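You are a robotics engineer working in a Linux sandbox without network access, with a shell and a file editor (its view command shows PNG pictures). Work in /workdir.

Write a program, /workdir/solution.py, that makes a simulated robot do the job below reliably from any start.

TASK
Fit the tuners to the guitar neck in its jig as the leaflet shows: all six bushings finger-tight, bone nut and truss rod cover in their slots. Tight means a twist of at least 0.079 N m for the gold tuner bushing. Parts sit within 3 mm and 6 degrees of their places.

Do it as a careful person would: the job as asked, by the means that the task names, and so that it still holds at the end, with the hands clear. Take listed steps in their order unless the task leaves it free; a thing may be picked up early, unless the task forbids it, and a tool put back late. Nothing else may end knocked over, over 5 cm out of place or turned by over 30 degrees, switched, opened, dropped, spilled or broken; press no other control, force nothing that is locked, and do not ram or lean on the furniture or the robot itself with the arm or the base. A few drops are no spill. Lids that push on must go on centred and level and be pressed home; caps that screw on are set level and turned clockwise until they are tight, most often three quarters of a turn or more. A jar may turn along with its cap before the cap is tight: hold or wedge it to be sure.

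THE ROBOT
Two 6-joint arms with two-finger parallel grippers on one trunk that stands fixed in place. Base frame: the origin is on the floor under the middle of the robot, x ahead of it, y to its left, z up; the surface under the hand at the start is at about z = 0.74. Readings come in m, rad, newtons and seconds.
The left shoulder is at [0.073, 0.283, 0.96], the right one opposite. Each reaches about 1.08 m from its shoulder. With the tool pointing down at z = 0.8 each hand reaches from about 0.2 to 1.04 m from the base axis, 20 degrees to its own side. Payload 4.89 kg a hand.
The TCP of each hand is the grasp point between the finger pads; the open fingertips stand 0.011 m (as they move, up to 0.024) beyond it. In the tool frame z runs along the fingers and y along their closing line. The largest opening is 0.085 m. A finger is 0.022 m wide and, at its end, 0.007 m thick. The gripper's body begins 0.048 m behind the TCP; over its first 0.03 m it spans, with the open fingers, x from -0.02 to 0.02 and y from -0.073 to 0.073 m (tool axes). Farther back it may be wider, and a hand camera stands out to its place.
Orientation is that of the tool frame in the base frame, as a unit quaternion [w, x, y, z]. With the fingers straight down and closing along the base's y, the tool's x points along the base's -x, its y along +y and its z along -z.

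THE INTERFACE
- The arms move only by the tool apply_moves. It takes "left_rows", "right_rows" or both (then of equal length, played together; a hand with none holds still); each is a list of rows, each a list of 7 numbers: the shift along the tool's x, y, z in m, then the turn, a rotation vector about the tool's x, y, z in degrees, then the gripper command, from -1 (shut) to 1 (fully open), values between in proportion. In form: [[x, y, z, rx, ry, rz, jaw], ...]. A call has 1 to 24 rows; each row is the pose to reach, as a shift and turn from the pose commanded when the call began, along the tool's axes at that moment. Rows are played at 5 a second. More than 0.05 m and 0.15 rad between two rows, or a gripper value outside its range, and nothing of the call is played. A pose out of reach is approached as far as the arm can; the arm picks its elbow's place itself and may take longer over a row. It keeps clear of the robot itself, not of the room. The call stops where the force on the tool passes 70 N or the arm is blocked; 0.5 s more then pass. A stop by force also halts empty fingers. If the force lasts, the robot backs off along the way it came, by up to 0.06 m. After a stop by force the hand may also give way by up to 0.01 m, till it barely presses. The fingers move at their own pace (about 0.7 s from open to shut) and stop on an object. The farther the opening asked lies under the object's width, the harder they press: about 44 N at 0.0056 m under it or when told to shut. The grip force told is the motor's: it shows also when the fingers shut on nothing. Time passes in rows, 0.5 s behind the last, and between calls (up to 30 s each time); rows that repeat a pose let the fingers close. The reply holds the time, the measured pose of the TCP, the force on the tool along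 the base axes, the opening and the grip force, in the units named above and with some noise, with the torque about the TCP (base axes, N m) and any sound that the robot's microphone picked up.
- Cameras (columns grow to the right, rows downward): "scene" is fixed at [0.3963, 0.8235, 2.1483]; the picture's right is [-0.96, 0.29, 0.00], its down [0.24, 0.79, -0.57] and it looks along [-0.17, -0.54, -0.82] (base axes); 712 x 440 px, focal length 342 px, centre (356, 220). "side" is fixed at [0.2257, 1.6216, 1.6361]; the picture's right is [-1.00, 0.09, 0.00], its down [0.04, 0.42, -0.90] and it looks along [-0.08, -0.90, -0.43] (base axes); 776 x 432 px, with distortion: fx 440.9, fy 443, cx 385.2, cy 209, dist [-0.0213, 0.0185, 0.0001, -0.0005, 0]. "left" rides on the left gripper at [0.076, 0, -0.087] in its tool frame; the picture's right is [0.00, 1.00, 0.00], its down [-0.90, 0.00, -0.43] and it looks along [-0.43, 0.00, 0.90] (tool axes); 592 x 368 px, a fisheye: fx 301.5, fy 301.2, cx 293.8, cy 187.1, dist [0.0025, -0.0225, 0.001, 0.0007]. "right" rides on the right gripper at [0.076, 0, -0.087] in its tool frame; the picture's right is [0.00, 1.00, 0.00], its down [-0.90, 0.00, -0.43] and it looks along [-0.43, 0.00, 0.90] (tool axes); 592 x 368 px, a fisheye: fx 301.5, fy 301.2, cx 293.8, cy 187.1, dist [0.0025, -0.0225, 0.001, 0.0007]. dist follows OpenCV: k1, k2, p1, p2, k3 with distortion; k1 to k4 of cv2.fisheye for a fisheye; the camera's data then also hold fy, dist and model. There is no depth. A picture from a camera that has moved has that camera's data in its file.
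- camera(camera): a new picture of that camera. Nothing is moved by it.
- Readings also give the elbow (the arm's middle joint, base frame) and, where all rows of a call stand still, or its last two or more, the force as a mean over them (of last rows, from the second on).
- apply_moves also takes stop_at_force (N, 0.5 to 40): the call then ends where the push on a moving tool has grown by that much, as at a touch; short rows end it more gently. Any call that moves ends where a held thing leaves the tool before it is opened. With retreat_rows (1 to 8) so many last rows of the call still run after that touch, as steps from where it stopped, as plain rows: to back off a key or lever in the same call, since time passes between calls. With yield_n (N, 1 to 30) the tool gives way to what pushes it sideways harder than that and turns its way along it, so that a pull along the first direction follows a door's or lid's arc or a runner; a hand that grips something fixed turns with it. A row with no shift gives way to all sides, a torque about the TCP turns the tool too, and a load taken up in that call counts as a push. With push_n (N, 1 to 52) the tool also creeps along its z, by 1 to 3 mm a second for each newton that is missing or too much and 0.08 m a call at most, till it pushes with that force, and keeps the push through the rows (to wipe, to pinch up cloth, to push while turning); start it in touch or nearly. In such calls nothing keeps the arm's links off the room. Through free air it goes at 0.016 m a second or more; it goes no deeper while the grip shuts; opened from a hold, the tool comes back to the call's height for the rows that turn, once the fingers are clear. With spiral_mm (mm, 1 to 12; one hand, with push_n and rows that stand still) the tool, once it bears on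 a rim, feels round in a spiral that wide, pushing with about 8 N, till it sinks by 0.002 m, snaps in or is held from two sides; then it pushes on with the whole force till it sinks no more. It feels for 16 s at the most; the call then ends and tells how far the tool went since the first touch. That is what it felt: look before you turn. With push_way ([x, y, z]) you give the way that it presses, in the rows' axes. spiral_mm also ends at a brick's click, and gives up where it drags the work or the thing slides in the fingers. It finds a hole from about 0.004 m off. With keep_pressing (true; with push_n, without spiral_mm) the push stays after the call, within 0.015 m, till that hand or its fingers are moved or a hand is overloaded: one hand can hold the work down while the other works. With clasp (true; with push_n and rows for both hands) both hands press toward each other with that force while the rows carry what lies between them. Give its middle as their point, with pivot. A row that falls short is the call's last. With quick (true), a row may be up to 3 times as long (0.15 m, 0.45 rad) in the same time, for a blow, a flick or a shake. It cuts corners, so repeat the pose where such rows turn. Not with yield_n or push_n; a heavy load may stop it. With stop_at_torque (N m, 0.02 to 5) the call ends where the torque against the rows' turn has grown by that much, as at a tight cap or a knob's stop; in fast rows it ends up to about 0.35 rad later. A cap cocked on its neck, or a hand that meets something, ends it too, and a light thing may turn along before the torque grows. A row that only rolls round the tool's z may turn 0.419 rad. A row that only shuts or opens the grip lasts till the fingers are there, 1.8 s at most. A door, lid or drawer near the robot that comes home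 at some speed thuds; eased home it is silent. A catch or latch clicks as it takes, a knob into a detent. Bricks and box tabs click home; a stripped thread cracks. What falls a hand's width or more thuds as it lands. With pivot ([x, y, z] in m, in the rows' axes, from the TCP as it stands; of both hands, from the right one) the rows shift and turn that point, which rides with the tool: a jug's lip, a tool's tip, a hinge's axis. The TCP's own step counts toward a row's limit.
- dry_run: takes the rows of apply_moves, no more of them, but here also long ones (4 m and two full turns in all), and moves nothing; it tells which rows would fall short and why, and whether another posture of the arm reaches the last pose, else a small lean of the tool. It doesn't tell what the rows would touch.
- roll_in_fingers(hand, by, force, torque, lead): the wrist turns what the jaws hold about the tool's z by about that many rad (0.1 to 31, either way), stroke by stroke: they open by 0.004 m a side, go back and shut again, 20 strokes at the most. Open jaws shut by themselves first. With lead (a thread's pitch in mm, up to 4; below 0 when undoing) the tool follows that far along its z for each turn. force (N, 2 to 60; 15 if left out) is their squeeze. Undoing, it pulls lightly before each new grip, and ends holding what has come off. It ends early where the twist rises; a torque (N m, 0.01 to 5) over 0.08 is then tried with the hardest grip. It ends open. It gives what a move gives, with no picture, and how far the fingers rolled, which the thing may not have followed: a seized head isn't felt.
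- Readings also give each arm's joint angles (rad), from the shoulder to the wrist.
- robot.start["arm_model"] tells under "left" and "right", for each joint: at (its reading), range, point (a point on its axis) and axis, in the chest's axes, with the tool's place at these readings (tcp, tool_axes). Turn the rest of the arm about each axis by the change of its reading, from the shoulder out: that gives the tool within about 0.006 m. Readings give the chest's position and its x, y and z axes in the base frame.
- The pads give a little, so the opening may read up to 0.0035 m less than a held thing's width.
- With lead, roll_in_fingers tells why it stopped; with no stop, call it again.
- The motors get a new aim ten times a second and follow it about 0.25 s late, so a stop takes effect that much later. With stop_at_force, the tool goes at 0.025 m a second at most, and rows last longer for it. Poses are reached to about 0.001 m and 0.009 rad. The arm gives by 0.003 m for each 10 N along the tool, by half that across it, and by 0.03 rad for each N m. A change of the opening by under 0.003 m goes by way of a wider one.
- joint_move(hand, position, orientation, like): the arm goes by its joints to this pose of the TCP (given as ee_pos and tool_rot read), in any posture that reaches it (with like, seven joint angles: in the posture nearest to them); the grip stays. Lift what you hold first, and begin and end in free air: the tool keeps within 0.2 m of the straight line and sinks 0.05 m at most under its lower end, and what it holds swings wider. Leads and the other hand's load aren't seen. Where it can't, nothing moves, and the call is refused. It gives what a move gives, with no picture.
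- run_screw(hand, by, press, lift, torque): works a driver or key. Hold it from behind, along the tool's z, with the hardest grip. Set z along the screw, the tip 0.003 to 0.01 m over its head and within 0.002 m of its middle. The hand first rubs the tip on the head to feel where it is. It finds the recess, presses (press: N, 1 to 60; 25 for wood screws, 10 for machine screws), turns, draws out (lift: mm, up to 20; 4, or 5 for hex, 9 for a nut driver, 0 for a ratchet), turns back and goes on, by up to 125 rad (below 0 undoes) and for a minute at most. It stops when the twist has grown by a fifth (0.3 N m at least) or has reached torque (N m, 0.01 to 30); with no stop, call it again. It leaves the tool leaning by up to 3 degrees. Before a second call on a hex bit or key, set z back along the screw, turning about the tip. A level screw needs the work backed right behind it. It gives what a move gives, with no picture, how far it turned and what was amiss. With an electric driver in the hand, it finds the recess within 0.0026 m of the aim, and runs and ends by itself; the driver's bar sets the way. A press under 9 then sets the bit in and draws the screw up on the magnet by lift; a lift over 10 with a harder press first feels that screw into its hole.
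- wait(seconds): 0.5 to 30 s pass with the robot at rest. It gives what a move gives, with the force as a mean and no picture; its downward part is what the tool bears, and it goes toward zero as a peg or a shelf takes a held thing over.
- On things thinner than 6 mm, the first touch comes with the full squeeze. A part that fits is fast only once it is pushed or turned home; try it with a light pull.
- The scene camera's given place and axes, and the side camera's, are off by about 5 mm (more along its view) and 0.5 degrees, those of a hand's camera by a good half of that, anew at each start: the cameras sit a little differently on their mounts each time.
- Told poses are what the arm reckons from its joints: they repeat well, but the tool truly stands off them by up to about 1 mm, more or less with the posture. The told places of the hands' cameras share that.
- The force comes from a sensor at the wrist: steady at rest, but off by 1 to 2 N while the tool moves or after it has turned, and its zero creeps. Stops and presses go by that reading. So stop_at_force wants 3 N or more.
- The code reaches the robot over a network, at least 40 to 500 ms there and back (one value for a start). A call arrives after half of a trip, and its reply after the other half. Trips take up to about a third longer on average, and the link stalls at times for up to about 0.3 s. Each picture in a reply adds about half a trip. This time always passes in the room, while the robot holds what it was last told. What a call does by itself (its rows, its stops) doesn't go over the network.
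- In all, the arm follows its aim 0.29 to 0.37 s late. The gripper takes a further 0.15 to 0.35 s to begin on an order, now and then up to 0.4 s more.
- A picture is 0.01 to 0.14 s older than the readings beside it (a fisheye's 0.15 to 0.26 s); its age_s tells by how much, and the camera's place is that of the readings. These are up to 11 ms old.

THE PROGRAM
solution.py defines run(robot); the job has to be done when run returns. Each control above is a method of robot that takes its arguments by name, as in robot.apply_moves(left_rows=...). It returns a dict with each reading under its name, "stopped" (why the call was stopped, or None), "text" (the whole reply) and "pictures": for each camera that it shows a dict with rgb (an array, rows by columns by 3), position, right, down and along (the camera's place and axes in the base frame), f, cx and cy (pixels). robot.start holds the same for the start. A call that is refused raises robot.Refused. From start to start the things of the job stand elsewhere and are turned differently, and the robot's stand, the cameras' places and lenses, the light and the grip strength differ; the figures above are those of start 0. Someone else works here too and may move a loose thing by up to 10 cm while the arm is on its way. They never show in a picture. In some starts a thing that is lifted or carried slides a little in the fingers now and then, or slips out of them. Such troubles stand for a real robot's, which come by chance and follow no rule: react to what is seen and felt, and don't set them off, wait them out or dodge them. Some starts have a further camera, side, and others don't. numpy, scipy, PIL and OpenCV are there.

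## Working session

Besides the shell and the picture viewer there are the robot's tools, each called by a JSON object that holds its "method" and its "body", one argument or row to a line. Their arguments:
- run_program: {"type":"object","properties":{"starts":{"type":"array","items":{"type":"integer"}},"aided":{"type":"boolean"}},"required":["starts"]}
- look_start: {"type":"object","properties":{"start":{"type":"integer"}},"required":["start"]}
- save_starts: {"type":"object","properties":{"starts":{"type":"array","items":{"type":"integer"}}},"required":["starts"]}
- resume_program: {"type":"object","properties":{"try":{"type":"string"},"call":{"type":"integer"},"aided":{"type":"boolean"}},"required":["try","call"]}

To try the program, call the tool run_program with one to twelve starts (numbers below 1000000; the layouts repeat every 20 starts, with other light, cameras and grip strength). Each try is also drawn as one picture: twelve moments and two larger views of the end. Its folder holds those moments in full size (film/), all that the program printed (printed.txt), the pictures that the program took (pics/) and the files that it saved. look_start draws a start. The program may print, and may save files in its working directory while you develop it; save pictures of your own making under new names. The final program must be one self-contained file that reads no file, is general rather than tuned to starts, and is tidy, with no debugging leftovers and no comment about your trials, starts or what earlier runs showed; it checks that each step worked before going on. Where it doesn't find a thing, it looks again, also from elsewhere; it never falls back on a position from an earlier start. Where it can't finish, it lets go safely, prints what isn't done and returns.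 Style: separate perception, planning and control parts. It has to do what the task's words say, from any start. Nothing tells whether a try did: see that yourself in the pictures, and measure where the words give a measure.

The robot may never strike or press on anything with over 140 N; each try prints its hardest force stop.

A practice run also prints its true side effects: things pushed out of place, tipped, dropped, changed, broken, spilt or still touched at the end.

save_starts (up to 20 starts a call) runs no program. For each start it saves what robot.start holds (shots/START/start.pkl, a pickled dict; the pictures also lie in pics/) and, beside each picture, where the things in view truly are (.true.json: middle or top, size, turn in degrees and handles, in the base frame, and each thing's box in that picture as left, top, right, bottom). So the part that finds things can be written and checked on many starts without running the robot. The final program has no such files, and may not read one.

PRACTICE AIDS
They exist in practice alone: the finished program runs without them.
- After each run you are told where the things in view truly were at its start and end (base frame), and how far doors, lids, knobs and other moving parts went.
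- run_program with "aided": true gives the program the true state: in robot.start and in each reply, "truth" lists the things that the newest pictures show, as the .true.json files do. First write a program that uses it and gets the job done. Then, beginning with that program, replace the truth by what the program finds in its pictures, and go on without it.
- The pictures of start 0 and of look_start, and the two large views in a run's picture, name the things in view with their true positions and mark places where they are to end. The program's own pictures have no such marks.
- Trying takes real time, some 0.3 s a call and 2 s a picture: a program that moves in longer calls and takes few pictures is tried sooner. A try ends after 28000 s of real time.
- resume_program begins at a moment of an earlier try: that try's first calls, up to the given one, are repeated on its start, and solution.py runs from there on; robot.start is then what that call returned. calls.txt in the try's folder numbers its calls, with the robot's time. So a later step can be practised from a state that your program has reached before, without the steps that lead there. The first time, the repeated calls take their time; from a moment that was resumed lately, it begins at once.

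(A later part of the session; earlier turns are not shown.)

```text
truly, parts that move: door lever turns from 0 (shut) to 40 (open) degrees: -0 at the start, -0 to -0 on the way, -0 at the end
drops {'tuner': [1, 3], 'bushing': [0, 3], 'nut': [0], 'cover': [0], 'neck': [0]}
Setback with the tuners: the left hand was stopped: the held thing left the tool (test)
Setback with the tuners: the left hand was stopped: the held thing left the tool (test)
Setback with the tuners: the left hand was stopped: stopped in row 8 (left hand): the held thing left the tool; the commanded pose is now the measured one
Setback with the tuners: the left hand was stopped: stopped in row 11 (left hand): the held thing left the tool; the commanded pose is now the measured one
Setback with the neck: the right hand was stopped: the held thing left the tool (test)
Setback with the bushings: the left hand was stopped: the held thing left the tool (test)
Setback with the bushings: the fingers cannot get at a bushing
Setback with the bushings: the fingers cannot get at a bushing
Setback with the bushings: the fingers cannot get at a bushing
Setback with the bushings: the left hand was stopped: the held thing left the tool (test)
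Setback with the bone nut: the left hand was stopped: the held thing left the tool (test)
Setback with the truss rod cover: the left hand was stopped: the held thing left the tool (test)
Setback with the truss rod cover: the fingers cannot get at a cover
Setback with the truss rod cover: the fingers cannot get at a cover
Setback with the truss rod cover: the fingers cannot get at a cover
Setback with the truss rod cover: no cover is in sight
Setback with the truss rod cover: the fingers cannot get at a cover
Setback with the truss rod cover: the fingers cannot get at a cover
Setback with the truss rod cover: the fingers cannot get at a cover
Setback with the truss rod cover: no cover is in sight
Setback with the truss rod cover: no cover is in sight
Setback with the truss rod cover: the fingers cannot get at a cover
Setback with the truss rod cover: the fingers cannot get at a cover
Setback with the truss rod cover: no cover is in sight
Setback with the truss rod cover: the fingers cannot get at a cover
Setback with the truss rod cover: no cover is in sight
Setback with the truss rod cover: no cover is in sight
Setback with the truss rod cover: no cover is in sight
Not done: the truss rod cover, the last check
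sim 3967 s, calls 2165, pics 904, cpu 578, real 5257

start 25: the program ran to its end; ended at 1278 s after 802 calls; force stops 0; side effects: none; picture: runs/025_start25/film.png
truly, at the start (base frame, m): maple guitar neck middle [0.562, -0.33, 0.776], turned -92.0 degrees; tuner middle [0.85, 0.093, 0.76], turned -169.0 degrees; tuner middle [0.613, 0.244, 0.76], turned -161.0 degrees; tuner middle [0.803, 0.019, 0.76], turned -146.0 degrees; tuner middle [0.682, 0.14, 0.77], turned 88.0 degrees; tuner middle [0.687, 0.093, 0.77], turned -130.0 degrees; tuner middle [0.679, 0.233, 0.762], turned 160.0 degrees; slotted bone nut middle [0.514, 0.173, 0.758], turned 0.0 degrees; cream truss rod cover middle [0.56, 0.257, 0.745], turned 178.0 degrees; gold tuner bushing middle [0.569, 0.077, 0.755], turned -167.0 degrees; gold tuner bushing middle [0.474, -0.054, 0.745], turned 96.0 degrees; gold tuner bushing middle [0.478, 0.183, 0.745], turned -90.0 degrees; gold tuner bushing middle [0.823, 0.199, 0.745], turned -123.0 degrees; gold tuner bushing middle [0.615, 0.072, 0.755], turned -80.0 degrees; gold tuner bushing middle [0.504, 0.25, 0.745], turned -98.0 degrees; tuner jig middle [0.7, -0.312, 0.768], turned -90.0 degrees
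truly, at the end (base frame, m): maple guitar neck middle [0.701, -0.306, 0.794], turned -90.0 degrees; tuner middle [0.734, -0.056, 0.789], turned 90.0 degrees; tuner middle [0.666, -0.056, 0.789], turned -90.0 degrees; tuner middle [0.666, -0.094, 0.789], turned -90.0 degrees; tuner middle [0.665, -0.018, 0.789], turned -90.0 degrees; tuner middle [0.734, -0.094, 0.789], turned 90.0 degrees; tuner middle [0.734, -0.018, 0.789], turned 91.0 degrees; slotted bone nut middle [0.7, -0.156, 0.805], turned -90.0 degrees; cream truss rod cover middle [0.7, -0.125, 0.795], turned 88.0 degrees; gold tuner bushing middle [0.569, 0.077, 0.755], turned -167.0 degrees; gold tuner bushing middle [0.474, -0.054, 0.745], turned 96.0 degrees; gold tuner bushing middle [0.721, -0.056, 0.804], turned -134.0 degrees; gold tuner bushing middle [0.679, -0.094, 0.804], turned -149.0 degrees; gold tuner bushing middle [0.615, 0.072, 0.755], turned -80.0 degrees; gold tuner bushing middle [0.72, -0.094, 0.804], turned -150.0 degrees; neck board middle [0.562, -0.336, 0.752], turned -92.0 degrees
drops {'tuner': [0, 1], 'bushing': [1, 3], 'nut': [0], 'cover': [0], 'neck': []}
Setback with the tuners: the left hand was stopped: the held thing left the tool (test)
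Setback with the tuners: the left hand was stopped: the held thing left the tool (test)
Setback with the bushings: the left hand was stopped: the held thing left the tool (test)
Setback with the bushings: the left hand was stopped: the held thing left the tool (test)
Setback with the bone nut: the left hand was stopped: the held thing left the tool (test)
Setback with the truss rod cover: the left hand was stopped: the held thing left the tool (test)
All is fitted.
sim 1278 s, calls 802, pics 261, cpu 111, real 2147

start 28: the program ran to its end; ended at 1207 s after 696 calls; force stops 0; side effects: none; picture: runs/025_start28/film.png
truly, at the start (base frame, m): maple guitar neck middle [0.568, -0.448, 0.776], turned -90.0 degrees; tuner middle [0.529, 0.136, 0.76], turned 179.0 degrees; tuner middle [0.641, 0.227, 0.76], turned -130.0 degrees; tuner middle [0.726, 0.167, 0.763], turned -37.0 degrees; tuner middle [0.799, 0.111, 0.77], turned 29.0 degrees; tuner middle [0.888, -0.05, 0.76], turned -2.0 degrees; tuner middle [0.893, 0.084, 0.76], turned 95.0 degrees; slotted bone nut middle [0.564, 0.123, 0.758], turned 0.0 degrees; cream truss rod cover middle [0.514, -0.045, 0.745], turned -110.0 degrees; gold tuner bushing middle [0.58, 0.256, 0.745], turned 105.0 degrees; gold tuner bushing middle [0.928, 0.166, 0.745], turned -144.0 degrees; gold tuner bushing middle [0.977, 0.206, 0.745], turned 46.0 degrees; gold tuner bushing middle [0.727, 0.003, 0.745], turned -54.0 degrees; gold tuner bushing middle [0.66, -0.002, 0.745], turned 83.0 degrees; gold tuner bushing middle [0.66, -0.073, 0.745], turned -111.0 degrees; red tuner board middle [0.7, 0.087, 0.749], turned -90.0 degrees
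truly, at the end (base frame, m): maple guitar neck middle [0.568, -0.449, 0.776], turned -90.0 degrees; tuner middle [0.715, -0.065, 0.791], turned -90.0 degrees; tuner middle [0.784, -0.068, 0.789], turned 90.0 degrees; tuner middle [0.716, -0.105, 0.789], turned -90.0 degrees; tuner middle [0.716, -0.144, 0.789], turned -90.0 degrees; tuner middle [0.784, -0.144, 0.789], turned 90.0 degrees; tuner middle [0.784, -0.106, 0.789], turned 90.0 degrees; slotted bone nut middle [0.564, 0.123, 0.758], turned 0.0 degrees; cream truss rod cover middle [0.514, -0.045, 0.745], turned -110.0 degrees; gold tuner bushing middle [0.58, 0.256, 0.745], turned 105.0 degrees; gold tuner bushing middle [0.928, 0.166, 0.745], turned -144.0 degrees; gold tuner bushing middle [0.977, 0.206, 0.745], turned 46.0 degrees; gold tuner bushing middle [0.727, 0.003, 0.745], turned -54.0 degrees; gold tuner bushing middle [0.66, -0.002, 0.745], turned 83.0 degrees; gold tuner bushing middle [0.66, -0.073, 0.745], turned -111.0 degrees; neck board middle [0.568, -0.454, 0.752], turned -90.0 degrees
drops {'tuner': [2, 6], 'bushing': [0, 2], 'nut': [0], 'cover': [0], 'neck': [0]}
Setback with the tuners: the left hand was stopped: the held thing left the tool (test)
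Setback with the tuners: the left hand was stopped: the held thing left the tool (test)
Setback with the tuners: the right hand was stopped: stopped in row 8 (right hand): the held thing left the tool; the commanded pose is now the measured one
Setback with the neck: the right hand was stopped: the held thing left the tool (test)
Setback with the neck: the neck did not lie in its place on the jig
Setback with the neck: a tuner has come out of its seat
Setback with the neck: the neck does not go down over the tuners
Setback with the neck: the neck does not go down over the tuners
Setback with the neck: the neck does not go down over the tuners
Not done: the neck, the bushings, the bone nut, the truss rod cover, the last check
sim 1206 s, calls 696, pics 235, cpu 61, real 1985

start 29: the program ran to its end; ended at 2113 s after 989 calls; force stops 0; side effects: none; picture: runs/025_start29/film.png
truly, at the start (base frame, m): maple guitar neck middle [0.517, -0.345, 0.776], turned -91.0 degrees; tuner middle [0.573, 0.211, 0.77], turned -160.0 degrees; tuner middle [0.458, 0.262, 0.76], turned -71.0 degrees; tuner middle [0.631, 0.247, 0.76], turned 155.0 degrees; tuner middle [0.698, 0.262, 0.76], turned 164.0 degrees; tuner middle [0.774, 0.225, 0.76], turned 81.0 degrees; tuner middle [0.788, 0.085, 0.75], turned -71.0 degrees; slotted bone nut middle [0.464, 0.173, 0.758], turned 0.0 degrees; cream truss rod cover middle [0.43, 0.157, 0.747], turned -154.0 degrees; gold tuner bushing middle [0.88, 0.114, 0.745], turned 91.0 degrees; gold tuner bushing middle [0.421, -0.144, 0.745], turned -121.0 degrees; gold tuner bushing middle [0.413, 0.11, 0.745], turned -21.0 degrees; gold tuner bushing middle [0.766, 0.157, 0.747], turned -89.0 degrees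; gold tuner bushing middle [0.764, -0.1, 0.745], turned -10.0 degrees; gold tuner bushing middle [0.442, 0.068, 0.755], turned -43.0 degrees; tuner jig middle [0.65, -0.312, 0.768], turned -90.0 degrees
truly, at the end (base frame, m): maple guitar neck middle [0.65, -0.307, 0.794], turned -90.0 degrees; tuner middle [0.684, -0.095, 0.789], turned 90.0 degrees; tuner middle [0.616, -0.056, 0.789], turned -91.0 degrees; tuner middle [0.684, -0.057, 0.789], turned 90.0 degrees; tuner middle [0.616, -0.019, 0.789], turned -90.0 degrees; tuner middle [0.616, -0.095, 0.789], turned -90.0 degrees; tuner middle [0.684, -0.019, 0.789], turned 90.0 degrees; slotted bone nut middle [0.65, -0.157, 0.805], turned 90.0 degrees; cream truss rod cover middle [0.635, 0.115, 0.755], turned 51.0 degrees; gold tuner bushing middle [0.629, -0.095, 0.804], turned 28.0 degrees; gold tuner bushing middle [0.671, -0.057, 0.804], turned -152.0 degrees; gold tuner bushing middle [0.671, -0.095, 0.804], turned -44.0 degrees; gold tuner bushing middle [0.766, 0.157, 0.747], turned -89.0 degrees; gold tuner bushing middle [0.764, -0.1, 0.745], turned -10.0 degrees; gold tuner bushing middle [0.532, 0.057, 0.747], turned 17.0 degrees; neck board middle [0.517, -0.351, 0.752], turned -91.0 degrees
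drops {'tuner': [1, 6], 'bushing': [1, 2], 'nut': [0], 'cover': [0], 'neck': []}
Setback with the tuners: the left hand was stopped: the held thing left the tool (test)
Setback with the tuners: apply_moves was refused: row 1 steps farther than a row can; nothing moved
Setback with the bushings: the left hand was stopped: the held thing left the tool (test)
Setback with the bushings: the left hand was stopped: the held thing left the tool (test)
Setback with the bone nut: the left hand was stopped: the held thing left the tool (test)
Setback with the truss rod cover: the left hand was stopped: the held thing left the tool (test)
Not done: the truss rod cover, the last check
sim 2113 s, calls 988, pics 299, cpu 140, real 2792

start 31: the program ran to its end; ended at 5189 s after 2983 calls; force stops 0; side effects: nk cover on the floor; picture: runs/025_start31/film.png
truly, at the start (base frame, m): maple guitar neck middle [0.525, -0.213, 0.776], turned -90.0 degrees; tuner middle [0.652, 0.306, 0.77], turned -109.0 degrees; tuner middle [0.838, 0.231, 0.76], turned -105.0 degrees; tuner middle [0.604, 0.187, 0.771], turned -128.0 degrees; tuner middle [0.832, 0.326, 0.75], turned -63.0 degrees; tuner middle [0.687, 0.374, 0.76], turned 27.0 degrees; tuner middle [0.551, 0.376, 0.76], turned -145.0 degrees; slotted bone nut middle [0.514, 0.273, 0.758], turned 0.0 degrees; cream truss rod cover middle [0.514, 0.202, 0.757], turned -90.0 degrees; gold tuner bushing middle [0.555, 0.177, 0.755], turned 179.0 degrees; gold tuner bushing middle [0.607, 0.104, 0.745], turned -58.0 degrees; gold tuner bushing middle [0.558, 0.334, 0.745], turned 104.0 degrees; gold tuner bushing middle [0.494, 0.333, 0.745], turned 71.0 degrees; gold tuner bushing middle [0.814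, 0.154, 0.745], turned -13.0 degrees; gold tuner bushing middle [0.789, 0.09, 0.745], turned -73.0 degrees; tuner jig middle [0.7, -0.212, 0.768], turned -90.0 degrees
truly, at the end (base frame, m): maple guitar neck middle [0.7, -0.207, 0.794], turned -90.0 degrees; tuner middle [0.666, 0.006, 0.789], turned -91.0 degrees; tuner middle [0.666, 0.082, 0.789], turned -90.0 degrees; tuner middle [0.734, 0.005, 0.789], turned 90.0 degrees; tuner middle [0.735, 0.081, 0.789], turned 90.0 degrees; tuner middle [0.735, 0.043, 0.789], turned 90.0 degrees; tuner middle [0.666, 0.043, 0.789], turned -89.0 degrees; slotted bone nut middle [0.7, -0.057, 0.805], turned -90.0 degrees; cream truss rod cover middle [0.337, 0.201, 0.005], turned 110.0 degrees; gold tuner bushing middle [0.556, 0.177, 0.755], turned -179.0 degrees; gold tuner bushing middle [0.607, 0.104, 0.745], turned -58.0 degrees; gold tuner bushing middle [0.558, 0.334, 0.745], turned 104.0 degrees; gold tuner bushing middle [0.721, 0.005, 0.804], turned 89.0 degrees; gold tuner bushing middle [0.679, 0.006, 0.804], turned 31.0 degrees; gold tuner bushing middle [0.722, 0.043, 0.804], turned 107.0 degrees; neck board middle [0.525, -0.219, 0.752], turned -90.0 degrees
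drops {'tuner': [2, 3], 'bushing': [1, 3], 'nut': [0], 'cover': [0], 'neck': []}
Setback with the tuners: the left hand was stopped: the held thing left the tool (test)
Setback with the tuners: the left hand was stopped: the held thing left the tool (test)
Setback with the tuners: the left hand was stopped: stopped in row 11 (left hand): the held thing left the tool; the commanded pose is now the measured one
Setback with the tuners: the left hand was stopped: stopped in row 20 (left hand): the held thing left the tool; the commanded pose is now the measured one
Setback with the bushings: the left hand was stopped: the held thing left the tool (test)
Setback with the bushings: the left hand was stopped: the held thing left the tool (test)
Setback with the bone nut: the left hand was stopped: the held thing left the tool (test)
Setback with the bone nut: the left hand was stopped: stopped in row 14 (left hand): the held thing left the tool; the commanded pose is now the measured one
Setback with the truss rod cover: the left hand was stopped: the held thing left the tool (test)
Setback with the truss rod cover: no cover is in sight
Setback with the truss rod cover: no cover is in sight
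Setback with the truss rod cover: no cover is in sight
Setback with the truss rod cover: no cover is in sight
Setback with the truss rod cover: no cover is in sight
Setback with the truss rod cover: the fingers cannot get at a cover
Setback with the truss rod cover: no cover is in sight
Setback with the truss rod cover: no cover is in sight
Setback with the truss rod cover: no cover is in sight
Setback with the truss rod cover: no cover is in sight
Setback with the truss rod cover: no cover is in sight
Setback with the truss rod cover: no cover is in sight
Setback with the truss rod cover: no cover is in sight
Setback with the truss rod cover: no cover is in sight
Setback with the truss rod cover: no cover is in sight
Setback with the truss rod cover: no cover is in sight
Not done: the truss rod cover, the last check
sim 5189 s, calls 2983, pics 1302, cpu 918, real 7295

start 32: the program ran to its end; ended at 2881 s after 1442 calls; force stops 0; side effects: none; picture: runs/025_start32/film.png
truly, at the start (base frame, m): maple guitar neck middle [0.654, -0.316, 0.776], turned -92.0 degrees; tuner middle [0.778, 0.195, 0.77], turned -25.0 degrees; tuner middle [0.84, 0.246, 0.76], turned -96.0 degrees; tuner middle [0.752, 0.064, 0.77], turned 25.0 degrees; tuner middle [0.907, -0.004, 0.76], turned -107.0 degrees; tuner middle [0.923, 0.06, 0.763], turned -157.0 degrees; tuner middle [0.932, 0.136, 0.763], turned 94.0 degrees; slotted bone nut middle [0.614, 0.173, 0.758], turned 0.0 degrees; cream truss rod cover middle [0.634, 0.088, 0.756], turned 148.0 degrees; gold tuner bushing middle [0.567, -0.052, 0.745], turned -23.0 degrees; gold tuner bushing middle [0.568, -0.151, 0.745], turned -80.0 degrees; gold tuner bushing middle [0.682, 0.245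, 0.745], turned -46.0 degrees; gold tuner bushing middle [0.73, 0.244, 0.745], turned -159.0 degrees; gold tuner bushing middle [0.837, 0.132, 0.755], turned 170.0 degrees; gold tuner bushing middle [0.657, 0.339, 0.745], turned 14.0 degrees; neck board middle [0.653, -0.322, 0.752], turned -92.0 degrees
truly, at the end (base frame, m): maple guitar neck middle [0.801, -0.307, 0.794], turned -90.0 degrees; tuner middle [0.766, -0.094, 0.789], turned -90.0 degrees; tuner middle [0.834, -0.018, 0.789], turned 90.0 degrees; tuner middle [0.766, -0.018, 0.789], turned -91.0 degrees; tuner middle [0.766, -0.056, 0.789], turned -90.0 degrees; tuner middle [0.835, -0.056, 0.789], turned 90.0 degrees; tuner middle [0.834, -0.094, 0.789], turned 91.0 degrees; slotted bone nut middle [0.801, -0.156, 0.805], turned -90.0 degrees; cream truss rod cover middle [0.79, 0.115, 0.755], turned -173.0 degrees; gold tuner bushing middle [0.567, -0.052, 0.745], turned -23.0 degrees; gold tuner bushing middle [0.568, -0.151, 0.745], turned -80.0 degrees; gold tuner bushing middle [0.682, 0.245, 0.745], turned -46.0 degrees; gold tuner bushing middle [0.779, -0.056, 0.804], turned 149.0 degrees; gold tuner bushing middle [0.822, -0.056, 0.804], turned 46.0 degrees; gold tuner bushing middle [0.78, -0.094, 0.804], turned -30.0 degrees; neck board middle [0.653, -0.322, 0.752], turned -92.0 degrees
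truly, parts that move: door lever turns from 0 (shut) to 40 (open) degrees: -0 at the start, -0 to -0 on the way, -0 at the end
drops {'tuner': [3, 5], 'bushing': [1, 2], 'nut': [0], 'cover': [0], 'neck': [0]}
Setback with the tuners: the left hand was stopped: the held thing left the tool (test)
Setback with the tuners: the left hand was stopped: the held thing left the tool (test)
Setback with the neck: the right hand was stopped: the held thing left the tool (test)
Setback with the neck: the neck did not lie in its place on the jig
Setback with the bushings: the left hand was stopped: the held thing left the tool (test)
Setback with the bushings: the left hand was stopped: the held thing left the tool (test)
Setback with the bone nut: the right hand was stopped: the held thing left the tool (test)
Setback with the bone nut: the fingers cannot get at a nut
Setback with the bone nut: the fingers cannot get at a nut
Setback with the bone nut: the fingers closed to 0.0 mm at a nut
Setback with the truss rod cover: the right hand was stopped: the held thing left the tool (test)
Setback with the truss rod cover: the cover has left the fingers
Setback with the truss rod cover: no cover is in sight
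Setback with the truss rod cover: no cover is in sight
Not done: the truss rod cover, the last check
sim 2881 s, calls 1442, pics 474, cpu 245, real 3658

start 34: the program ran to its end; ended at 1345 s after 701 calls; force stops 0; side effects: none; picture: runs/025_start34/film.png
truly, at the start (base frame, m): maple guitar neck middle [0.653, -0.326, 0.776], turned -89.0 degrees; tuner middle [0.828, 0.084, 0.77], turned -40.0 degrees; tuner middle [0.568, 0.089, 0.76], turned -151.0 degrees; tuner middle [0.941, 0.195, 0.76], turned 42.0 degrees; tuner middle [0.814, 0.275, 0.76], turned 103.0 degrees; tuner middle [0.619, 0.274, 0.76], turned -119.0 degrees; tuner middle [0.841, 0.186, 0.77], turned -46.0 degrees; slotted bone nut middle [0.614, 0.173, 0.758], turned 0.0 degrees; cream truss rod cover middle [0.565, -0.194, 0.745], turned 54.0 degrees; gold tuner bushing middle [0.781, 0.054, 0.745], turned -109.0 degrees; gold tuner bushing middle [0.711, 0.03, 0.745], turned -143.0 degrees; gold tuner bushing middle [0.714, 0.138, 0.755], turned -27.0 degrees; gold tuner bushing middle [0.892, 0.199, 0.755], turned -178.0 degrees; gold tuner bushing middle [0.802, 0.337, 0.745], turned -166.0 degrees; gold tuner bushing middle [0.904, -0.157, 0.745], turned -139.0 degrees; neck board middle [0.652, -0.332, 0.752], turned -89.0 degrees
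truly, at the end (base frame, m): maple guitar neck middle [0.729, -0.316, 0.77], turned -90.0 degrees; tuner middle [0.757, -0.056, 0.787], turned -90.0 degrees; tuner middle [0.758, -0.019, 0.787], turned -88.0 degrees; tuner middle [0.834, -0.056, 0.789], turned 91.0 degrees; tuner middle [0.834, -0.018, 0.789], turned 90.0 degrees; tuner middle [0.834, -0.093, 0.789], turned 91.0 degrees; tuner middle [0.757, -0.094, 0.787], turned -89.0 degrees; slotted bone nut middle [0.614, 0.173, 0.758], turned 0.0 degrees; cream truss rod cover middle [0.565, -0.194, 0.745], turned 54.0 degrees; gold tuner bushing middle [0.781, 0.054, 0.745], turned -109.0 degrees; gold tuner bushing middle [0.711, 0.03, 0.745], turned -143.0 degrees; gold tuner bushing middle [0.714, 0.138, 0.755], turned -27.0 degrees; gold tuner bushing middle [0.892, 0.199, 0.755], turned -178.0 degrees; gold tuner bushing middle [0.802, 0.337, 0.745], turned -166.0 degrees; gold tuner bushing middle [0.904, -0.157, 0.745], turned -139.0 degrees; neck board middle [0.651, -0.332, 0.752], turned -89.0 degrees
drops {'tuner': [3, 5], 'bushing': [0, 2], 'nut': [0], 'cover': [0], 'neck': [0]}
Setback with the tuners: the left hand was stopped: stopped in row 11 (left hand): the held thing left the tool; the commanded pose is now the measured one
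Setback with the tuners: the left hand was stopped: the held thing left the tool (test)
Setback with the tuners: the left hand was stopped: the held thing left the tool (test)
Setback with the tuners: the left hand was stopped: stopped in row 17 (left hand): the held thing left the tool; the commanded pose is now the measured one
Setback with the neck: the right hand was stopped: the held thing left the tool (test)
Setback with the neck: the neck is not in sight
Setback with the neck: the neck is not in sight
Setback with the neck: the neck is not in sight
Setback with the neck: the neck is not in sight
Setback with the neck: the neck is not in sight
Setback with the neck: the neck is not in sight
Setback with the neck: the neck is not in sight
Setback with the neck: the neck is not in sight
Setback with the neck: the neck is not in sight
Not done: the neck, the bushings, the bone nut, the truss rod cover, the last check
sim 1345 s, calls 701, pics 281, cpu 320, real 2325

start 37: the program ran to its end; ended at 1367 s after 817 calls; force stops 0; side effects: none; picture: runs/025_start37/film.png
truly, at the start (base frame, m): maple guitar neck middle [0.495, -0.398, 0.776], turned -95.0 degrees; tuner middle [0.495, 0.253, 0.76], turned 148.0 degrees; tuner middle [0.79, 0.227, 0.76], turned -69.0 degrees; tuner middle [0.639, 0.064, 0.77], turned 41.0 degrees; tuner middle [0.798, 0.153, 0.76], turned 131.0 degrees; tuner middle [0.765, -0.007, 0.76], turned 79.0 degrees; tuner middle [0.648, 0.245, 0.76], turned -104.0 degrees; slotted bone nut middle [0.464, 0.173, 0.758], turned 0.0 degrees; cream truss rod cover middle [0.717, 0.097, 0.755], turned -54.0 degrees; gold tuner bushing middle [0.701, 0.141, 0.755], turned 93.0 degrees; gold tuner bushing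 middle [0.588, 0.055, 0.745], turned -33.0 degrees; gold tuner bushing middle [0.464, 0.081, 0.755], turned -20.0 degrees; gold tuner bushing middle [0.419, -0.023, 0.745], turned 4.0 degrees; gold tuner bushing middle [0.862, 0.158, 0.745], turned 37.0 degrees; gold tuner bushing middle [0.417, 0.201, 0.745], turned 51.0 degrees; tuner jig middle [0.65, -0.312, 0.768], turned -90.0 degrees
truly, at the end (base frame, m): maple guitar neck middle [0.651, -0.306, 0.794], turned -90.0 degrees; tuner middle [0.616, -0.018, 0.789], turned -89.0 degrees; tuner middle [0.616, -0.094, 0.789], turned -91.0 degrees; tuner middle [0.685, -0.094, 0.789], turned 89.0 degrees; tuner middle [0.685, -0.018, 0.789], turned 91.0 degrees; tuner middle [0.616, -0.056, 0.789], turned -91.0 degrees; tuner middle [0.685, -0.056, 0.789], turned 90.0 degrees; slotted bone nut middle [0.652, -0.156, 0.805], turned -90.0 degrees; cream truss rod cover middle [0.651, -0.125, 0.795], turned -90.0 degrees; gold tuner bushing middle [0.672, -0.094, 0.804], turned 107.0 degrees; gold tuner bushing middle [0.672, -0.056, 0.804], turned -150.0 degrees; gold tuner bushing middle [0.476, 0.074, 0.755], turned -5.0 degrees; gold tuner bushing middle [0.419, -0.023, 0.745], turned 4.0 degrees; gold tuner bushing middle [0.63, -0.094, 0.804], turned 31.0 degrees; neck board middle [0.494, -0.404, 0.752], turned -95.0 degrees; tuner jig middle [0.65, -0.312, 0.768], turned -90.0 degrees
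drops {'tuner': [1, 2], 'bushing': [0, 2], 'nut': [0], 'cover': [0], 'neck': []}
Setback with the tuners: the left hand was stopped: the held thing left the tool (test)
Setback with the tuners: the left hand was stopped: the held thing left the tool (test)
Setback with the tuners: the left hand was stopped: stopped in row 3 (left hand): the held thing left the tool; the commanded pose is now the measured one
Setback with the bushings: the left hand was stopped: the held thing left the tool (test)
Setback with the bushings: apply_moves was refused: row 1 steps farther than a row can; nothing moved
Setback with the bone nut: the left hand was stopped: the held thing left the tool (test)
Setback with the truss rod cover: the left hand was stopped: the held thing left the tool (test)
Setback with the truss rod cover: the left hand was stopped: stopped in row 24 (left hand): the held thing left the tool; the commanded pose is now the measured one
All is fitted.
sim 1367 s, calls 816, pics 250, cpu 103, real 2179

start 39: the program ran to its end; ended at 1705 s after 1007 calls; force stops 0; side effects: none; picture: runs/025_start39/film.png
truly, at the start (base frame, m): maple guitar neck middle [0.555, -0.196, 0.776], turned -89.0 degrees; tuner middle [0.733, 0.351, 0.75], turned -40.0 degrees; tuner middle [0.723, 0.212, 0.77], turned 96.0 degrees; tuner middle [0.842, 0.242, 0.76], turned 81.0 degrees; tuner middle [0.788, 0.183, 0.77], turned -8.0 degrees; tuner middle [0.779, 0.294, 0.77], turned -55.0 degrees; tuner middle [0.462, 0.11, 0.76], turned -17.0 degrees; slotted bone nut middle [0.509, 0.27, 0.758], turned 1.0 degrees; cream truss rod cover middle [0.544, 0.42, 0.745], turned 118.0 degrees; gold tuner bushing middle [0.585, 0.326, 0.745], turned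 82.0 degrees; gold tuner bushing middle [0.727, 0.15, 0.747], turned -14.0 degrees; gold tuner bushing middle [0.609, 0.211, 0.755], turned -51.0 degrees; gold tuner bushing middle [0.478, 0.216, 0.747], turned -2.0 degrees; gold tuner bushing middle [0.735, 0.394, 0.745], turned 166.0 degrees; gold tuner bushing middle [0.832, 0.141, 0.745], turned 43.0 degrees; neck board middle [0.554, -0.202, 0.752], turned -89.0 degrees
truly, at the end (base frame, m): maple guitar neck middle [0.701, -0.207, 0.794], turned -90.0 degrees; tuner middle [0.666, 0.081, 0.789], turned -90.0 degrees; tuner middle [0.735, 0.005, 0.789], turned 90.0 degrees; tuner middle [0.735, 0.043, 0.789], turned 90.0 degrees; tuner middle [0.666, 0.005, 0.789], turned -90.0 degrees; tuner middle [0.666, 0.043, 0.789], turned -90.0 degrees; tuner middle [0.735, 0.081, 0.789], turned 90.0 degrees; slotted bone nut middle [0.701, -0.057, 0.805], turned -90.0 degrees; cream truss rod cover middle [0.701, -0.026, 0.795], turned 89.0 degrees; gold tuner bushing middle [0.722, 0.043, 0.804], turned -15.0 degrees; gold tuner bushing middle [0.727, 0.15, 0.747], turned -14.0 degrees; gold tuner bushing middle [0.583, 0.144, 0.745], turned 152.0 degrees; gold tuner bushing middle [0.478, 0.216, 0.747], turned -2.0 degrees; gold tuner bushing middle [0.722, 0.005, 0.804], turned 136.0 degrees; gold tuner bushing middle [0.68, 0.005, 0.804], turned 10.0 degrees
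drops {'tuner': [0, 6], 'bushing': [1, 2], 'nut': [0], 'cover': [0], 'neck': []}
Setback with the tuners: the left hand was stopped: the held thing left the tool (test)
Setback with the bushings: the left hand was stopped: the held thing left the tool (test)
Setback with the bushings: the left hand was stopped: the held thing left the tool (test)
Setback with the bone nut: the left hand was stopped: the held thing left the tool (test)
Setback with the bone nut: the fingers closed to 0.0 mm at a nut
Setback with the truss rod cover: the left hand was stopped: the held thing left the tool (test)
Setback with the truss rod cover: the cover does not sit in its seat
Setback with the truss rod cover: the fingers closed to 9.2 mm at a cover
All is fitted.
sim 1705 s, calls 1007, pics 320, cpu 108, real 2651
```

```bash
cd /workdir; show(){ awk '/DROP cover/{f=1} f' runs/025_start$1/trace.txt | grep "DROP\|middle\|plan_handling\|! fetch\|! find" | sed -e 's/< plan_handling.*\] = \[Grasp/ Grasp/' -e 's/< plan_handling.*= None/ None/' -e 's/cream truss rod cover//' | cut -c1-200 | head -$2; }; echo 22; show 22 22; echo 29; show 29 12; echo 32; show 32 14; echo 31; show 31 8; echo 39; show 39 22
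```

```text
22
 1559.2 #739       DROP cover row 7 of 33
 1563.5 #741   ! fetch the left hand was stopped: the held thing left the tool (test)
 1608.6 #766       middle [0.687  0.0414 0.745 ] TRUTH [' [0.687 0.042 0.745] yaw 170.0 tilt 180']
 1608.6 #766      Grasp(left cover held [-0.0307 -0.     13.4543] z[-0.  0.  1.] w37.8 o49.8 c-0.32), P([0.64   0.1107 0.7734] yaw 67.2 tilt 180.0)] cpu 2.0
 1658.2 #785       middle [0.6406 0.1099 0.7551] TRUTH [' [0.64  0.111 0.755] yaw 12.0 tilt 180']
 1658.2 #785      Grasp(left cover held [-0.0391  0.     14.8957] z[-0. -0.  1.] w24.3 o36.3 c-0.32), P([0.64   0.1107 0.7749] yaw 1.3 tilt 180.0)] cpu 2.5
 1703.0 #803       middle [0.6401 0.1101 0.7551] TRUTH [' [0.64  0.111 0.755] yaw -176.0 tilt 180']
 1703.0 #803      Grasp(left cover held [ 0.0445 -0.     14.9205] z[0. 0. 1.] w24.0 o36.0 c-0.32), P([0.64   0.1108 0.7749] yaw 173.0 tilt 180.0)] cpu 2.9
 1751.7 #822       middle [0.6401 0.1109 0.7551] TRUTH [' [0.64  0.112 0.755] yaw 5.0 tilt 180']
 1751.7 #822      Grasp(left cover held [ 0.0443 -0.     14.9203] z[0. 0. 1.] w24.0 o36.0 c-0.32), P([0.64   0.1107 0.7749] yaw 179.4 tilt 180.0)] cpu 2.5
 1799.4 #841       middle [0.6399 0.1104 0.7552] TRUTH [' [0.64  0.111 0.755] yaw 179.0 tilt 180']
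 1799.4 #841      Grasp(left cover held [-0.0443 -0.     14.9202] z[0. 0. 1.] w24.0 o36.0 c-0.32), P([0.6399 0.1108 0.7749] yaw -171.2 tilt 180.0)] cpu 2.3
 1820.7 #849   ! fetch the fingers closed to 8.0 mm at a cover
 1832.8 #856       middle [0.6402 0.1095 0.7552] TRUTH [' [0.64  0.11  0.755] yaw -179.0 tilt 180']
 1832.8 #856      Grasp(left cover held [-0.0384  0.     14.8909] z[-0. -0.  1.] w24.4 o36.4 c-0.32), P([0.64   0.1107 0.7749] yaw 46.9 tilt 180.0)] cpu 2.4
 1878.9 #875       middle [0.6407 0.1094 0.7551] TRUTH [' [0.64  0.11  0.755] yaw -41.0 tilt 180']
 1878.9 #875      Grasp(left cover held [ 0.0381 -0.     14.8884] z[-0.  0.  1.] w24.4 o36.4 c-0.32), P([0.6399 0.1108 0.7749] yaw 32.8 tilt 180.0)] cpu 2.4
 1929.0 #895       middle [0.6397 0.1086 0.755 ] TRUTH [' [0.639 0.11  0.755] yaw 153.0 tilt 180']
 1929.0 #895      Grasp(left cover held [ 0.0452  0.     14.9163] z[-0. -0.  1.] w24.0 o36.0 c-0.32), P([0.6399 0.1108 0.7749] yaw 40.6 tilt 180.0)] cpu 2.4
 1975.9 #914       middle [0.6408 0.1107 0.7551] TRUTH [' [0.641 0.112 0.755] yaw -43.0 tilt 180']
 1975.9 #914      Grasp(left cover held [-0.0443  0.     14.9201] z[ 0. -0.  1.] w24.0 o36.0 c-0.32), P([0.6399 0.1108 0.7749] yaw -136.2 tilt 180.0)] cpu 2.3
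 2022.2 #933       middle [0.6382 0.1088 0.755 ] TRUTH [' [0.638 0.11  0.755] yaw 135.0 tilt 180']
29
 1366.4 #680       DROP cover row 8 of 18
 1370.8 #682   ! fetch the left hand was stopped: the held thing left the tool (test)
 1390.9 #695       middle [0.5246 0.1154 0.755 ] TRUTH [' [0.525 0.115 0.755] yaw 133.0 tilt 180']
 1390.9 #695      Grasp(left cover held [ 6.9614  0.     14.8922] z[ 0. -0.  1.] w24.4 o32.4 c1.14), P([0.6414 0.1053 0.7749] yaw -111.5 tilt 180.0)] cpu 2.8
 1437.5 #714       middle [0.6389 0.1117 0.755 ] TRUTH [' [0.639 0.112 0.755] yaw -62.0 tilt 180']
 1437.5 #714      Grasp(left cover held [-0.0445  0.     14.9204] z[ 0. -0.  1.] w24.0 o36.0 c-0.32), P([0.6388 0.1118 0.7749] yaw -133.2 tilt 180.0)] cpu 2.7
 1483.0 #733       middle [0.638  0.1119 0.7549] TRUTH [' [0.638 0.112 0.755] yaw 132.0 tilt 180']
 1483.0 #733      Grasp(left cover held [ 0.0392 -0.     14.8963] z[-0.  0.  1.] w24.3 o36.3 c-0.32), P([0.6388 0.1118 0.7749] yaw 47.4 tilt 180.0)] cpu 2.7
 1530.7 #752       middle [0.639 0.112 0.755] TRUTH [' [0.639 0.112 0.755] yaw -41.0 tilt 180']
 1530.7 #752      Grasp(left cover held [ 0.0381 -0.     14.8888] z[-0.  0.  1.] w24.4 o36.4 c-0.32), P([0.6388 0.1118 0.7749] yaw 46.6 tilt 180.0)] cpu 2.4
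 1579.3 #772       middle [0.6386 0.1118 0.755 ] TRUTH [' [0.639 0.112 0.755] yaw 141.0 tilt 180']
 1579.3 #772      Grasp(left cover held [ 0.037  -0.     14.8718] z[-0.  0.  1.] w24.6 o36.6 c-0.32), P([0.6388 0.1118 0.7749] yaw 63.9 tilt 180.0)] cpu 2.5
32
 1713.5 #883       DROP cover row 8 of 23
 1717.3 #885   ! fetch the right hand was stopped: the held thing left the tool (test)
 1739.4 #898       middle [0.5942 0.0176 0.745 ] TRUTH [' [0.594 0.017 0.745] yaw 55.0 tilt 180']
 1739.4 #898      Grasp(left cover held [ 0.0301 -0.     13.4595] z[-0.  0.  1.] w37.7 o49.7 c-0.32), P([0.7896 0.1126 0.7734] yaw 107.7 tilt 180.0)] cpu 3.0
 1779.8 #915       middle [0.7893 0.1127 0.755 ] TRUTH [' [0.789 0.112 0.755] yaw 151.0 tilt 180']
 1779.8 #915      Grasp(left cover held [-0.0381  0.     14.8884] z[ 0. -0.  1.] w24.4 o36.4 c-0.32), P([0.7895 0.1126 0.7749] yaw -120.8 tilt 180.0)] cpu 2.6
 1821.6 #933       middle [0.7897 0.1125 0.7551] TRUTH [' [0.79  0.112 0.755] yaw -52.0 tilt 180']
 1821.6 #933      Grasp(left cover held [ 0.0372 -0.     14.8756] z[-0.  0.  1.] w24.6 o36.6 c-0.32), P([0.7895 0.1126 0.7749] yaw 71.6 tilt 180.0)] cpu 2.5
 1865.4 #952       middle [0.7894 0.1122 0.7551] TRUTH [' [0.789 0.112 0.755] yaw 116.0 tilt 180']
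 1865.4 #952      Grasp(left cover held [ 0.0374 -0.     14.8781] z[-0.  0.  1.] w24.5 o36.5 c-0.32), P([0.7895 0.1126 0.7749] yaw 81.0 tilt 180.0)] cpu 2.4
 1909.2 #971       middle [0.79   0.1123 0.7551] TRUTH [' [0.79  0.112 0.755] yaw -73.0 tilt 180']
 1909.2 #971      Grasp(left cover held [-0.044   0.     14.9199] z[ 0. -0.  1.] w24.0 o36.0 c-0.32), P([0.7896 0.1126 0.7749] yaw -90.9 tilt 180.0)] cpu 2.6
 1950.9 #989       middle [0.7902 0.1127 0.755 ] TRUTH [' [0.79  0.112 0.755] yaw 90.0 tilt 180']
 1950.9 #989      Grasp(left cover held [-0.0432  0.     14.9197] z[-0. -0.  1.] w24.0 o36.0 c-0.32), P([0.7896 0.1126 0.7749] yaw -66.9 tilt 180.0)] cpu 2.5
31
 1391.2 #797       DROP cover row 5 of 18
 1394.8 #799   ! fetch the left hand was stopped: the held thing left the tool (test)
 1646.1 #954     ! find no cover is in sight
 1646.1 #954   ! fetch no cover is in sight
 1883.4 #1094    ! find no cover is in sight
 1883.4 #1094  ! fetch no cover is in sight
 2136.1 #1238    ! find no cover is in sight
 2136.1 #1238  ! fetch no cover is in sight
39
 1319.7 #775       DROP cover row 19 of 25
 1323.2 #777   ! fetch the left hand was stopped: the held thing left the tool (test)
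 1353.1 #800       middle [0.6069 0.0663 0.7473] TRUTH [' [0.607 0.066 0.746] yaw 60.0 tilt 12']
 1353.1 #800      Grasp(left cover held [-8.2932  0.2273 25.2765] z[ 0.2  -0.02 -0.98] w36.5 o44.5 c1.13), P([0.6873 0.2107 0.7769] yaw 147.5 tilt 165.0)] cpu 1.9
 1401.2 #821       middle [0.6858 0.2109 0.7565] TRUTH [' [0.686 0.211 0.755] yaw 32.0 tilt 0']
 1401.2 #821      Grasp(left cover held [-0.3192  0.     28.7974] z[ 0.04 -0.   -1.  ] w24.0 o36.0 c0.30), None] cpu 0.2
 1495.6 #882   ! fetch the cover does not sit in its seat
 1503.3 #888       middle [ 0.7005 -0.0264  0.7964] TRUTH [' [ 0.7   -0.026  0.795] yaw -90.0 tilt 0']
 1503.3 #888      Grasp(left cover held [ 0.0486 -0.0584 30.6657] z[-0.    0.01 -1.  ] w24.3 o36.3 c0.38), P([0.6857 0.2116 0.7807] yaw 97.3 tilt 180.0)] cpu 1.6
 1553.4 #916       middle [0.7171 0.1981 0.7559] TRUTH [' [0.717 0.198 0.755] yaw 135.0 tilt 0']
 1553.4 #916      Grasp(left cover held [-0.3165  0.     28.7975] z[ 0.04 -0.   -1.  ] w24.0 o36.0 c0.46), None] cpu 0.2
 1574.9 #929   ! fetch the fingers closed to 9.2 mm at a cover
 1583.2 #936       middle [0.7166 0.1966 0.7556] TRUTH [' [0.716 0.197 0.756] yaw 134.0 tilt 34']
 1583.2 #936      Grasp(left cover held [ 2.1382  0.     25.994 ] z[-0.29 -0.   -0.96] w38.0 o50.0 c2.11), P([0.6846 0.2067 0.7771] yaw 63.7 tilt 164.5)] cpu 0.9
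 1616.7 #953       middle [0.6858 0.2099 0.7563] TRUTH [' [0.686 0.21  0.755] yaw -172.0 tilt 0']
 1616.7 #953      Grasp(left cover held [-0.3628  0.     28.7954] z[ 0.05  0.   -1.  ] w24.0 o36.0 c0.13), None] cpu 0.2
```

```bash
cd /workdir && for s in 29 37; do grep -n -B7 "! .*row 1 steps" runs/025_start$s/trace.txt | head -9 | cut -c1-260; done;  awk '/DROP cover/{f=1} f' runs/025_start31/trace.txt | head -8 | cut -c1-250; grep -B3 "DROP cover" runs/025_start31/trace.txt | cut -c1-250
```

```text
489-  446.0 #224       . apply_moves left 3  p [0.6937 0.2491 0.803 ] F [1.7, -2.1, 0.3] o 0.0176 
490-  449.0 #225       . apply_moves left 10 {'stop_at_force': 5} p [0.6933 0.2492 0.7854] F [-0.6, -0.7, 0.1] o 0.0176 
491-  450.8 #226       . apply_moves left 2  p [0.6933 0.2491 0.7854] F [-0.5, -0.6, 0.0] o 0.0059 
492-  453.8 #227       . apply_moves left 10 {'stop_at_force': 4} p [0.6943 0.2493 0.8019] F [0.7, 0.4, -0.6] o 0.0059 
493-  453.8 #227     > insert Grasp(left tuner held [-0.3959  0.     45.3907] z[ 0.  0. -1.] w6.0 o18.0 c-0.20)
494-  456.3 #228       . apply_moves left 9  p [0.6868 0.1669 0.8444] F [-0.6, 2.2, -1.1] o 0.0000 stopped in row 9 (left hand): the held thing left the tool; the commanded pose is now the measured one stopped in row 9 (left hand): the held thing left the tool
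495-  456.3 #228       DROP tuner row 9 of 16
496:  456.3 #228     ! insert apply_moves was refused: row 1 steps farther than a row can; nothing moved
497:  456.3 #228   ! fetch apply_moves was refused: row 1 steps farther than a row can; nothing moved
1160-  923.0 #563       . apply_moves left 3  p [0.4632 0.0723 0.7976] F [-4.3, -7.5, 3.0] o 0.0179 
1161-  925.7 #564       . apply_moves left 10 {'stop_at_force': 5} p [0.4627 0.0722 0.7798] F [0.4, 0.5, -0.2] o 0.0179 
1162-  927.3 #565       . apply_moves left 2  p [0.4626 0.0722 0.7798] F [0.4, 0.4, 0.0] o 0.0131 
1163-  930.0 #566       . apply_moves left 10 {'stop_at_force': 4} p [0.4639 0.072  0.7959] F [-0.3, -0.1, -0.6] o 0.0131 
1164-  930.0 #566     > insert Grasp(left bushing held [-8.6615  0.     29.8529] z[-0.  0. -1.] w12.5 o17.5 c4.72)
1165-  932.9 #567       . apply_moves left 18  p [0.5284 0.0326 0.854 ] F [0.7, 2.1, -0.8] o 0.0000 stopped in row 11 (left hand): the held thing left the tool; the commanded pose is now the measured one stopped in row 11 (left hand): the held thing left the t
1166-  932.9 #567       DROP bushing row 18 of 22
1167:  932.9 #567     ! insert apply_moves was refused: row 1 steps farther than a row can; nothing moved
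1168:  932.9 #567   ! fetch apply_moves was refused: row 1 steps farther than a row can; nothing moved
 1391.2 #797       DROP cover row 5 of 18
 1392.6 #798       . apply_moves left 3  p [0.5764 0.1262 0.8506] F [-0.2, 0.0, 0.1] o 0.0444  heard: thud
 1394.8 #799       . apply_moves left 4  p [0.5764 0.1264 0.8507] F [-0.5, 0.1, -0.2] o 0.0000 
 1394.8 #799     ! insert the left hand was stopped: the held thing left the tool (test)
 1394.8 #799   ! fetch the left hand was stopped: the held thing left the tool (test)
 1394.8 #799   CHECKPOINT 799 {'tuner': (6, 0), 'bushing': (3, 3), 'nut': (1, 1), 'cover': (0, 0)}
 1394.8 #799   > recover Grasp(left cover held [ 0.135  -0.     28.8035] z[-0.01  0.   -1.  ] w24.0 o36.0 c0.28)
 1394.8 #799     > let_go 0.0320
 1389.4 #796       . apply_moves left 10 {'stop_at_force': 4} p [0.5143 0.2024 0.7987] F [0.2, -0.1, -0.4] o 0.0240 
 1389.4 #796     > insert Grasp(left cover held [ 0.135  -0.     28.8035] z[-0.01  0.   -1.  ] w24.0 o36.0 c0.28)
 1391.2 #797       . apply_moves left 5  p [0.5306 0.183  0.8507] F [-0.1, -0.3, -0.6] o 0.0240 
 1391.2 #797       DROP cover row 5 of 18
```

```bash
cd /workdir && awk '/DROP cover/{f=1} f' runs/025_start23/trace.txt | grep "DROP\|middle\|CHECKPOINT\|< find" | cut -c1-200 | head -8;  awk '/DROP cover/{f=1} f' runs/025_start39/trace.txt | grep -A32 "> feel_in" | head -44 | grep -v "apply_moves.*quick\|camera" | cut -c1-220
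```

```text
 1431.7 #807       DROP cover row 13 of 20
 1435.4 #809   CHECKPOINT 809 {'tuner': (6, 0), 'bushing': (3, 3), 'nut': (1, 1), 'cover': (0, 0)}
 1445.4 #816   CHECKPOINT 816 {'tuner': (6, 0), 'bushing': (3, 3), 'nut': (1, 1), 'cover': (0, 0)}
 1466.5 #832     < find  = Lead(cover P([0.7299 0.0243 0.7421] yaw 82.7 tilt 35.0) s0.15 cover) cpu 3.0
 1466.5 #832       middle [0.727  0.0246 0.7462] TRUTH ['cream truss rod cover [0.727 0.025 0.746] yaw 83.0 tilt 34']
 1466.5 #832   CHECKPOINT 832 {'tuner': (6, 0), 'bushing': (3, 3), 'nut': (1, 1), 'cover': (0, 0)}
 1475.8 #838     < find  = Lead(cover P([0.7298 0.0244 0.7421] yaw 82.4 tilt 35.0) s0.15 cover) cpu 0.5
 1475.8 #838       middle [0.7269 0.0248 0.7462] TRUTH ['cream truss rod cover [0.727 0.025 0.746] yaw 83.0 tilt 34']
 1426.1 #834       > feel_in Grasp(left cover held [ 0.4692  0.     28.7974] z[ 0.04 -0.   -1.  ] w24.0 o36.0 c0.30), P([ 0.7012 -0.0278  0.82  ] yaw -89.0 tilt 177.6)
 1427.4 #835         . apply_moves left 3  p [ 0.7017 -0.0283  0.8372] F [-3.3, 0.1, 2.1] o 0.0240 
 1428.6 #836         . apply_moves left 2  p [ 0.7019 -0.0273  0.8381] F [-3.0, -0.3, 2.1] o 0.0240 
 1429.7 #837         . apply_moves left 2  p [ 0.7019 -0.0273  0.8381] F [-3.0, -0.3, 2.4] o 0.0240 
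 1433.3 #838         . apply_moves left 18 {'stop_at_force': 4} p [ 0.7011 -0.0278  0.8249] F [-0.4, 0.6, -0.2] o 0.0240 stopped in row 15 (left hand): the force on the tool changed by as much as was asked; the commanded
 1434.8 #839         . apply_moves left 4  p [ 0.701  -0.0277  0.8379] F [0.0, -0.1, -0.9] o 0.0240 
 1435.9 #840         . apply_moves left 2  p [ 0.7005 -0.0284  0.8385] F [0.0, 0.2, -0.4] o 0.0240 
 1437.1 #841         . apply_moves left 2  p [ 0.7018 -0.0293  0.8377] F [0.0, 0.3, -0.7] o 0.0240 
 1438.2 #842         . apply_moves left 2  p [ 0.7018 -0.0293  0.8378] F [0.0, 0.3, -0.5] o 0.0240 
 1441.6 #843         . apply_moves left 18 {'stop_at_force': 4} p [ 0.7011 -0.0292  0.8263] F [-0.2, -0.3, 1.4] o 0.0240 stopped in row 14 (left hand): the force on the tool changed by as much as was asked; the commanded
 1443.1 #844         . apply_moves left 4  p [ 0.7011 -0.0292  0.8377] F [0.7, 0.3, -0.1] o 0.0240 
 1444.2 #845         . apply_moves left 2  p [ 0.7018 -0.0274  0.8377] F [0.3, 0.2, 0.2] o 0.0240 
 1445.4 #846         . apply_moves left 2  p [ 0.7018 -0.0274  0.8376] F [0.1, 0.3, 0.4] o 0.0240 
 1446.5 #847         . apply_moves left 2  p [ 0.7029 -0.0283  0.8385] F [0.5, 0.0, 0.5] o 0.0240 
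 1449.9 #848         . apply_moves left 18 {'stop_at_force': 4} p [ 0.7027 -0.0279  0.8261] F [-0.1, -0.1, 1.0] o 0.0240 stopped in row 14 (left hand): the force on the tool changed by as much as was asked; the commanded
 1451.5 #849         . apply_moves left 4  p [ 0.7026 -0.0279  0.8378] F [0.1, 0.0, -0.4] o 0.0240 
 1452.6 #850         . apply_moves left 2  p [ 0.6996 -0.0275  0.8377] F [0.1, 0.0, -0.3] o 0.0240 
 1453.7 #851         . apply_moves left 2  p [ 0.7009 -0.0277  0.8375] F [0.0, -0.2, -0.5] o 0.0240 
 1454.9 #852         . apply_moves left 2  p [ 0.6998 -0.0279  0.8388] F [-0.3, -0.1, -0.4] o 0.0240 
 1459.1 #853         . apply_moves left 18 {'stop_at_force': 4} p [ 0.7004 -0.0276  0.8209] F [0.1, 0.6, 1.1] o 0.0240 stopped in row 18 (left hand): the force on the tool changed by as much as was asked; the commanded p
 1459.1 #853       < feel_in  = True cpu 0.1
 1459.1 #853       > let_go 0.0320
 1460.7 #854         . apply_moves left 2  p [ 0.7004 -0.0276  0.8209] F [-0.3, 0.3, 0.2] o 0.0323 
 1462.4 #855         . apply_moves left 5  p [ 0.7004 -0.0284  0.8558] F [0.4, 0.3, -0.4] o 0.0323 
 1462.4 #855       > inspect cover, [0], left
 1465.7 #857         . apply_moves left 2  p [ 0.7016 -0.0428  0.8712] F [1.1, 1.1, -0.9] o 0.0851 
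 1468.3 #860         > measure_jig left, [V, V]
 1468.3 #860           < fit_slab [V, V], face, P([0.701  0.0429 0.7958] yaw 90.2 tilt 0.0) = None cpu 0.0
--
 1640.7 #966       > feel_in Grasp(left cover held [ 0.3691  0.     28.7954] z[ 0.05  0.   -1.  ] w24.0 o36.0 c0.13), P([ 0.7011 -0.0278  0.8199] yaw -88.7 tilt 177.2)
 1642.0 #967         . apply_moves left 3  p [ 0.7011 -0.0273  0.8379] F [-2.4, -0.7, 2.5] o 0.0240 
 1646.3 #968         . apply_moves left 18 {'stop_at_force': 4} p [ 0.7008 -0.0274  0.8204] F [-1.1, -0.6, 0.4] o 0.0240 stopped in row 18 (left hand): the force on the tool changed by as much as was asked; the commanded
 1646.3 #968       < feel_in  = True cpu 0.0
 1646.3 #968       > let_go 0.0320
 1647.8 #969         . apply_moves left 2  p [ 0.7008 -0.0275  0.8204] F [-0.8, -0.8, -0.3] o 0.0323 
 1649.5 #970         . apply_moves left 5  p [ 0.7006 -0.0289  0.8555] F [-0.4, -0.4, -1.1] o 0.0323 
 1649.5 #970       > inspect cover, [0], left
 1652.8 #972         . apply_moves left 2  p [ 0.7015 -0.0429  0.8709] F [0.1, 0.6, -1.3] o 0.0851 
```

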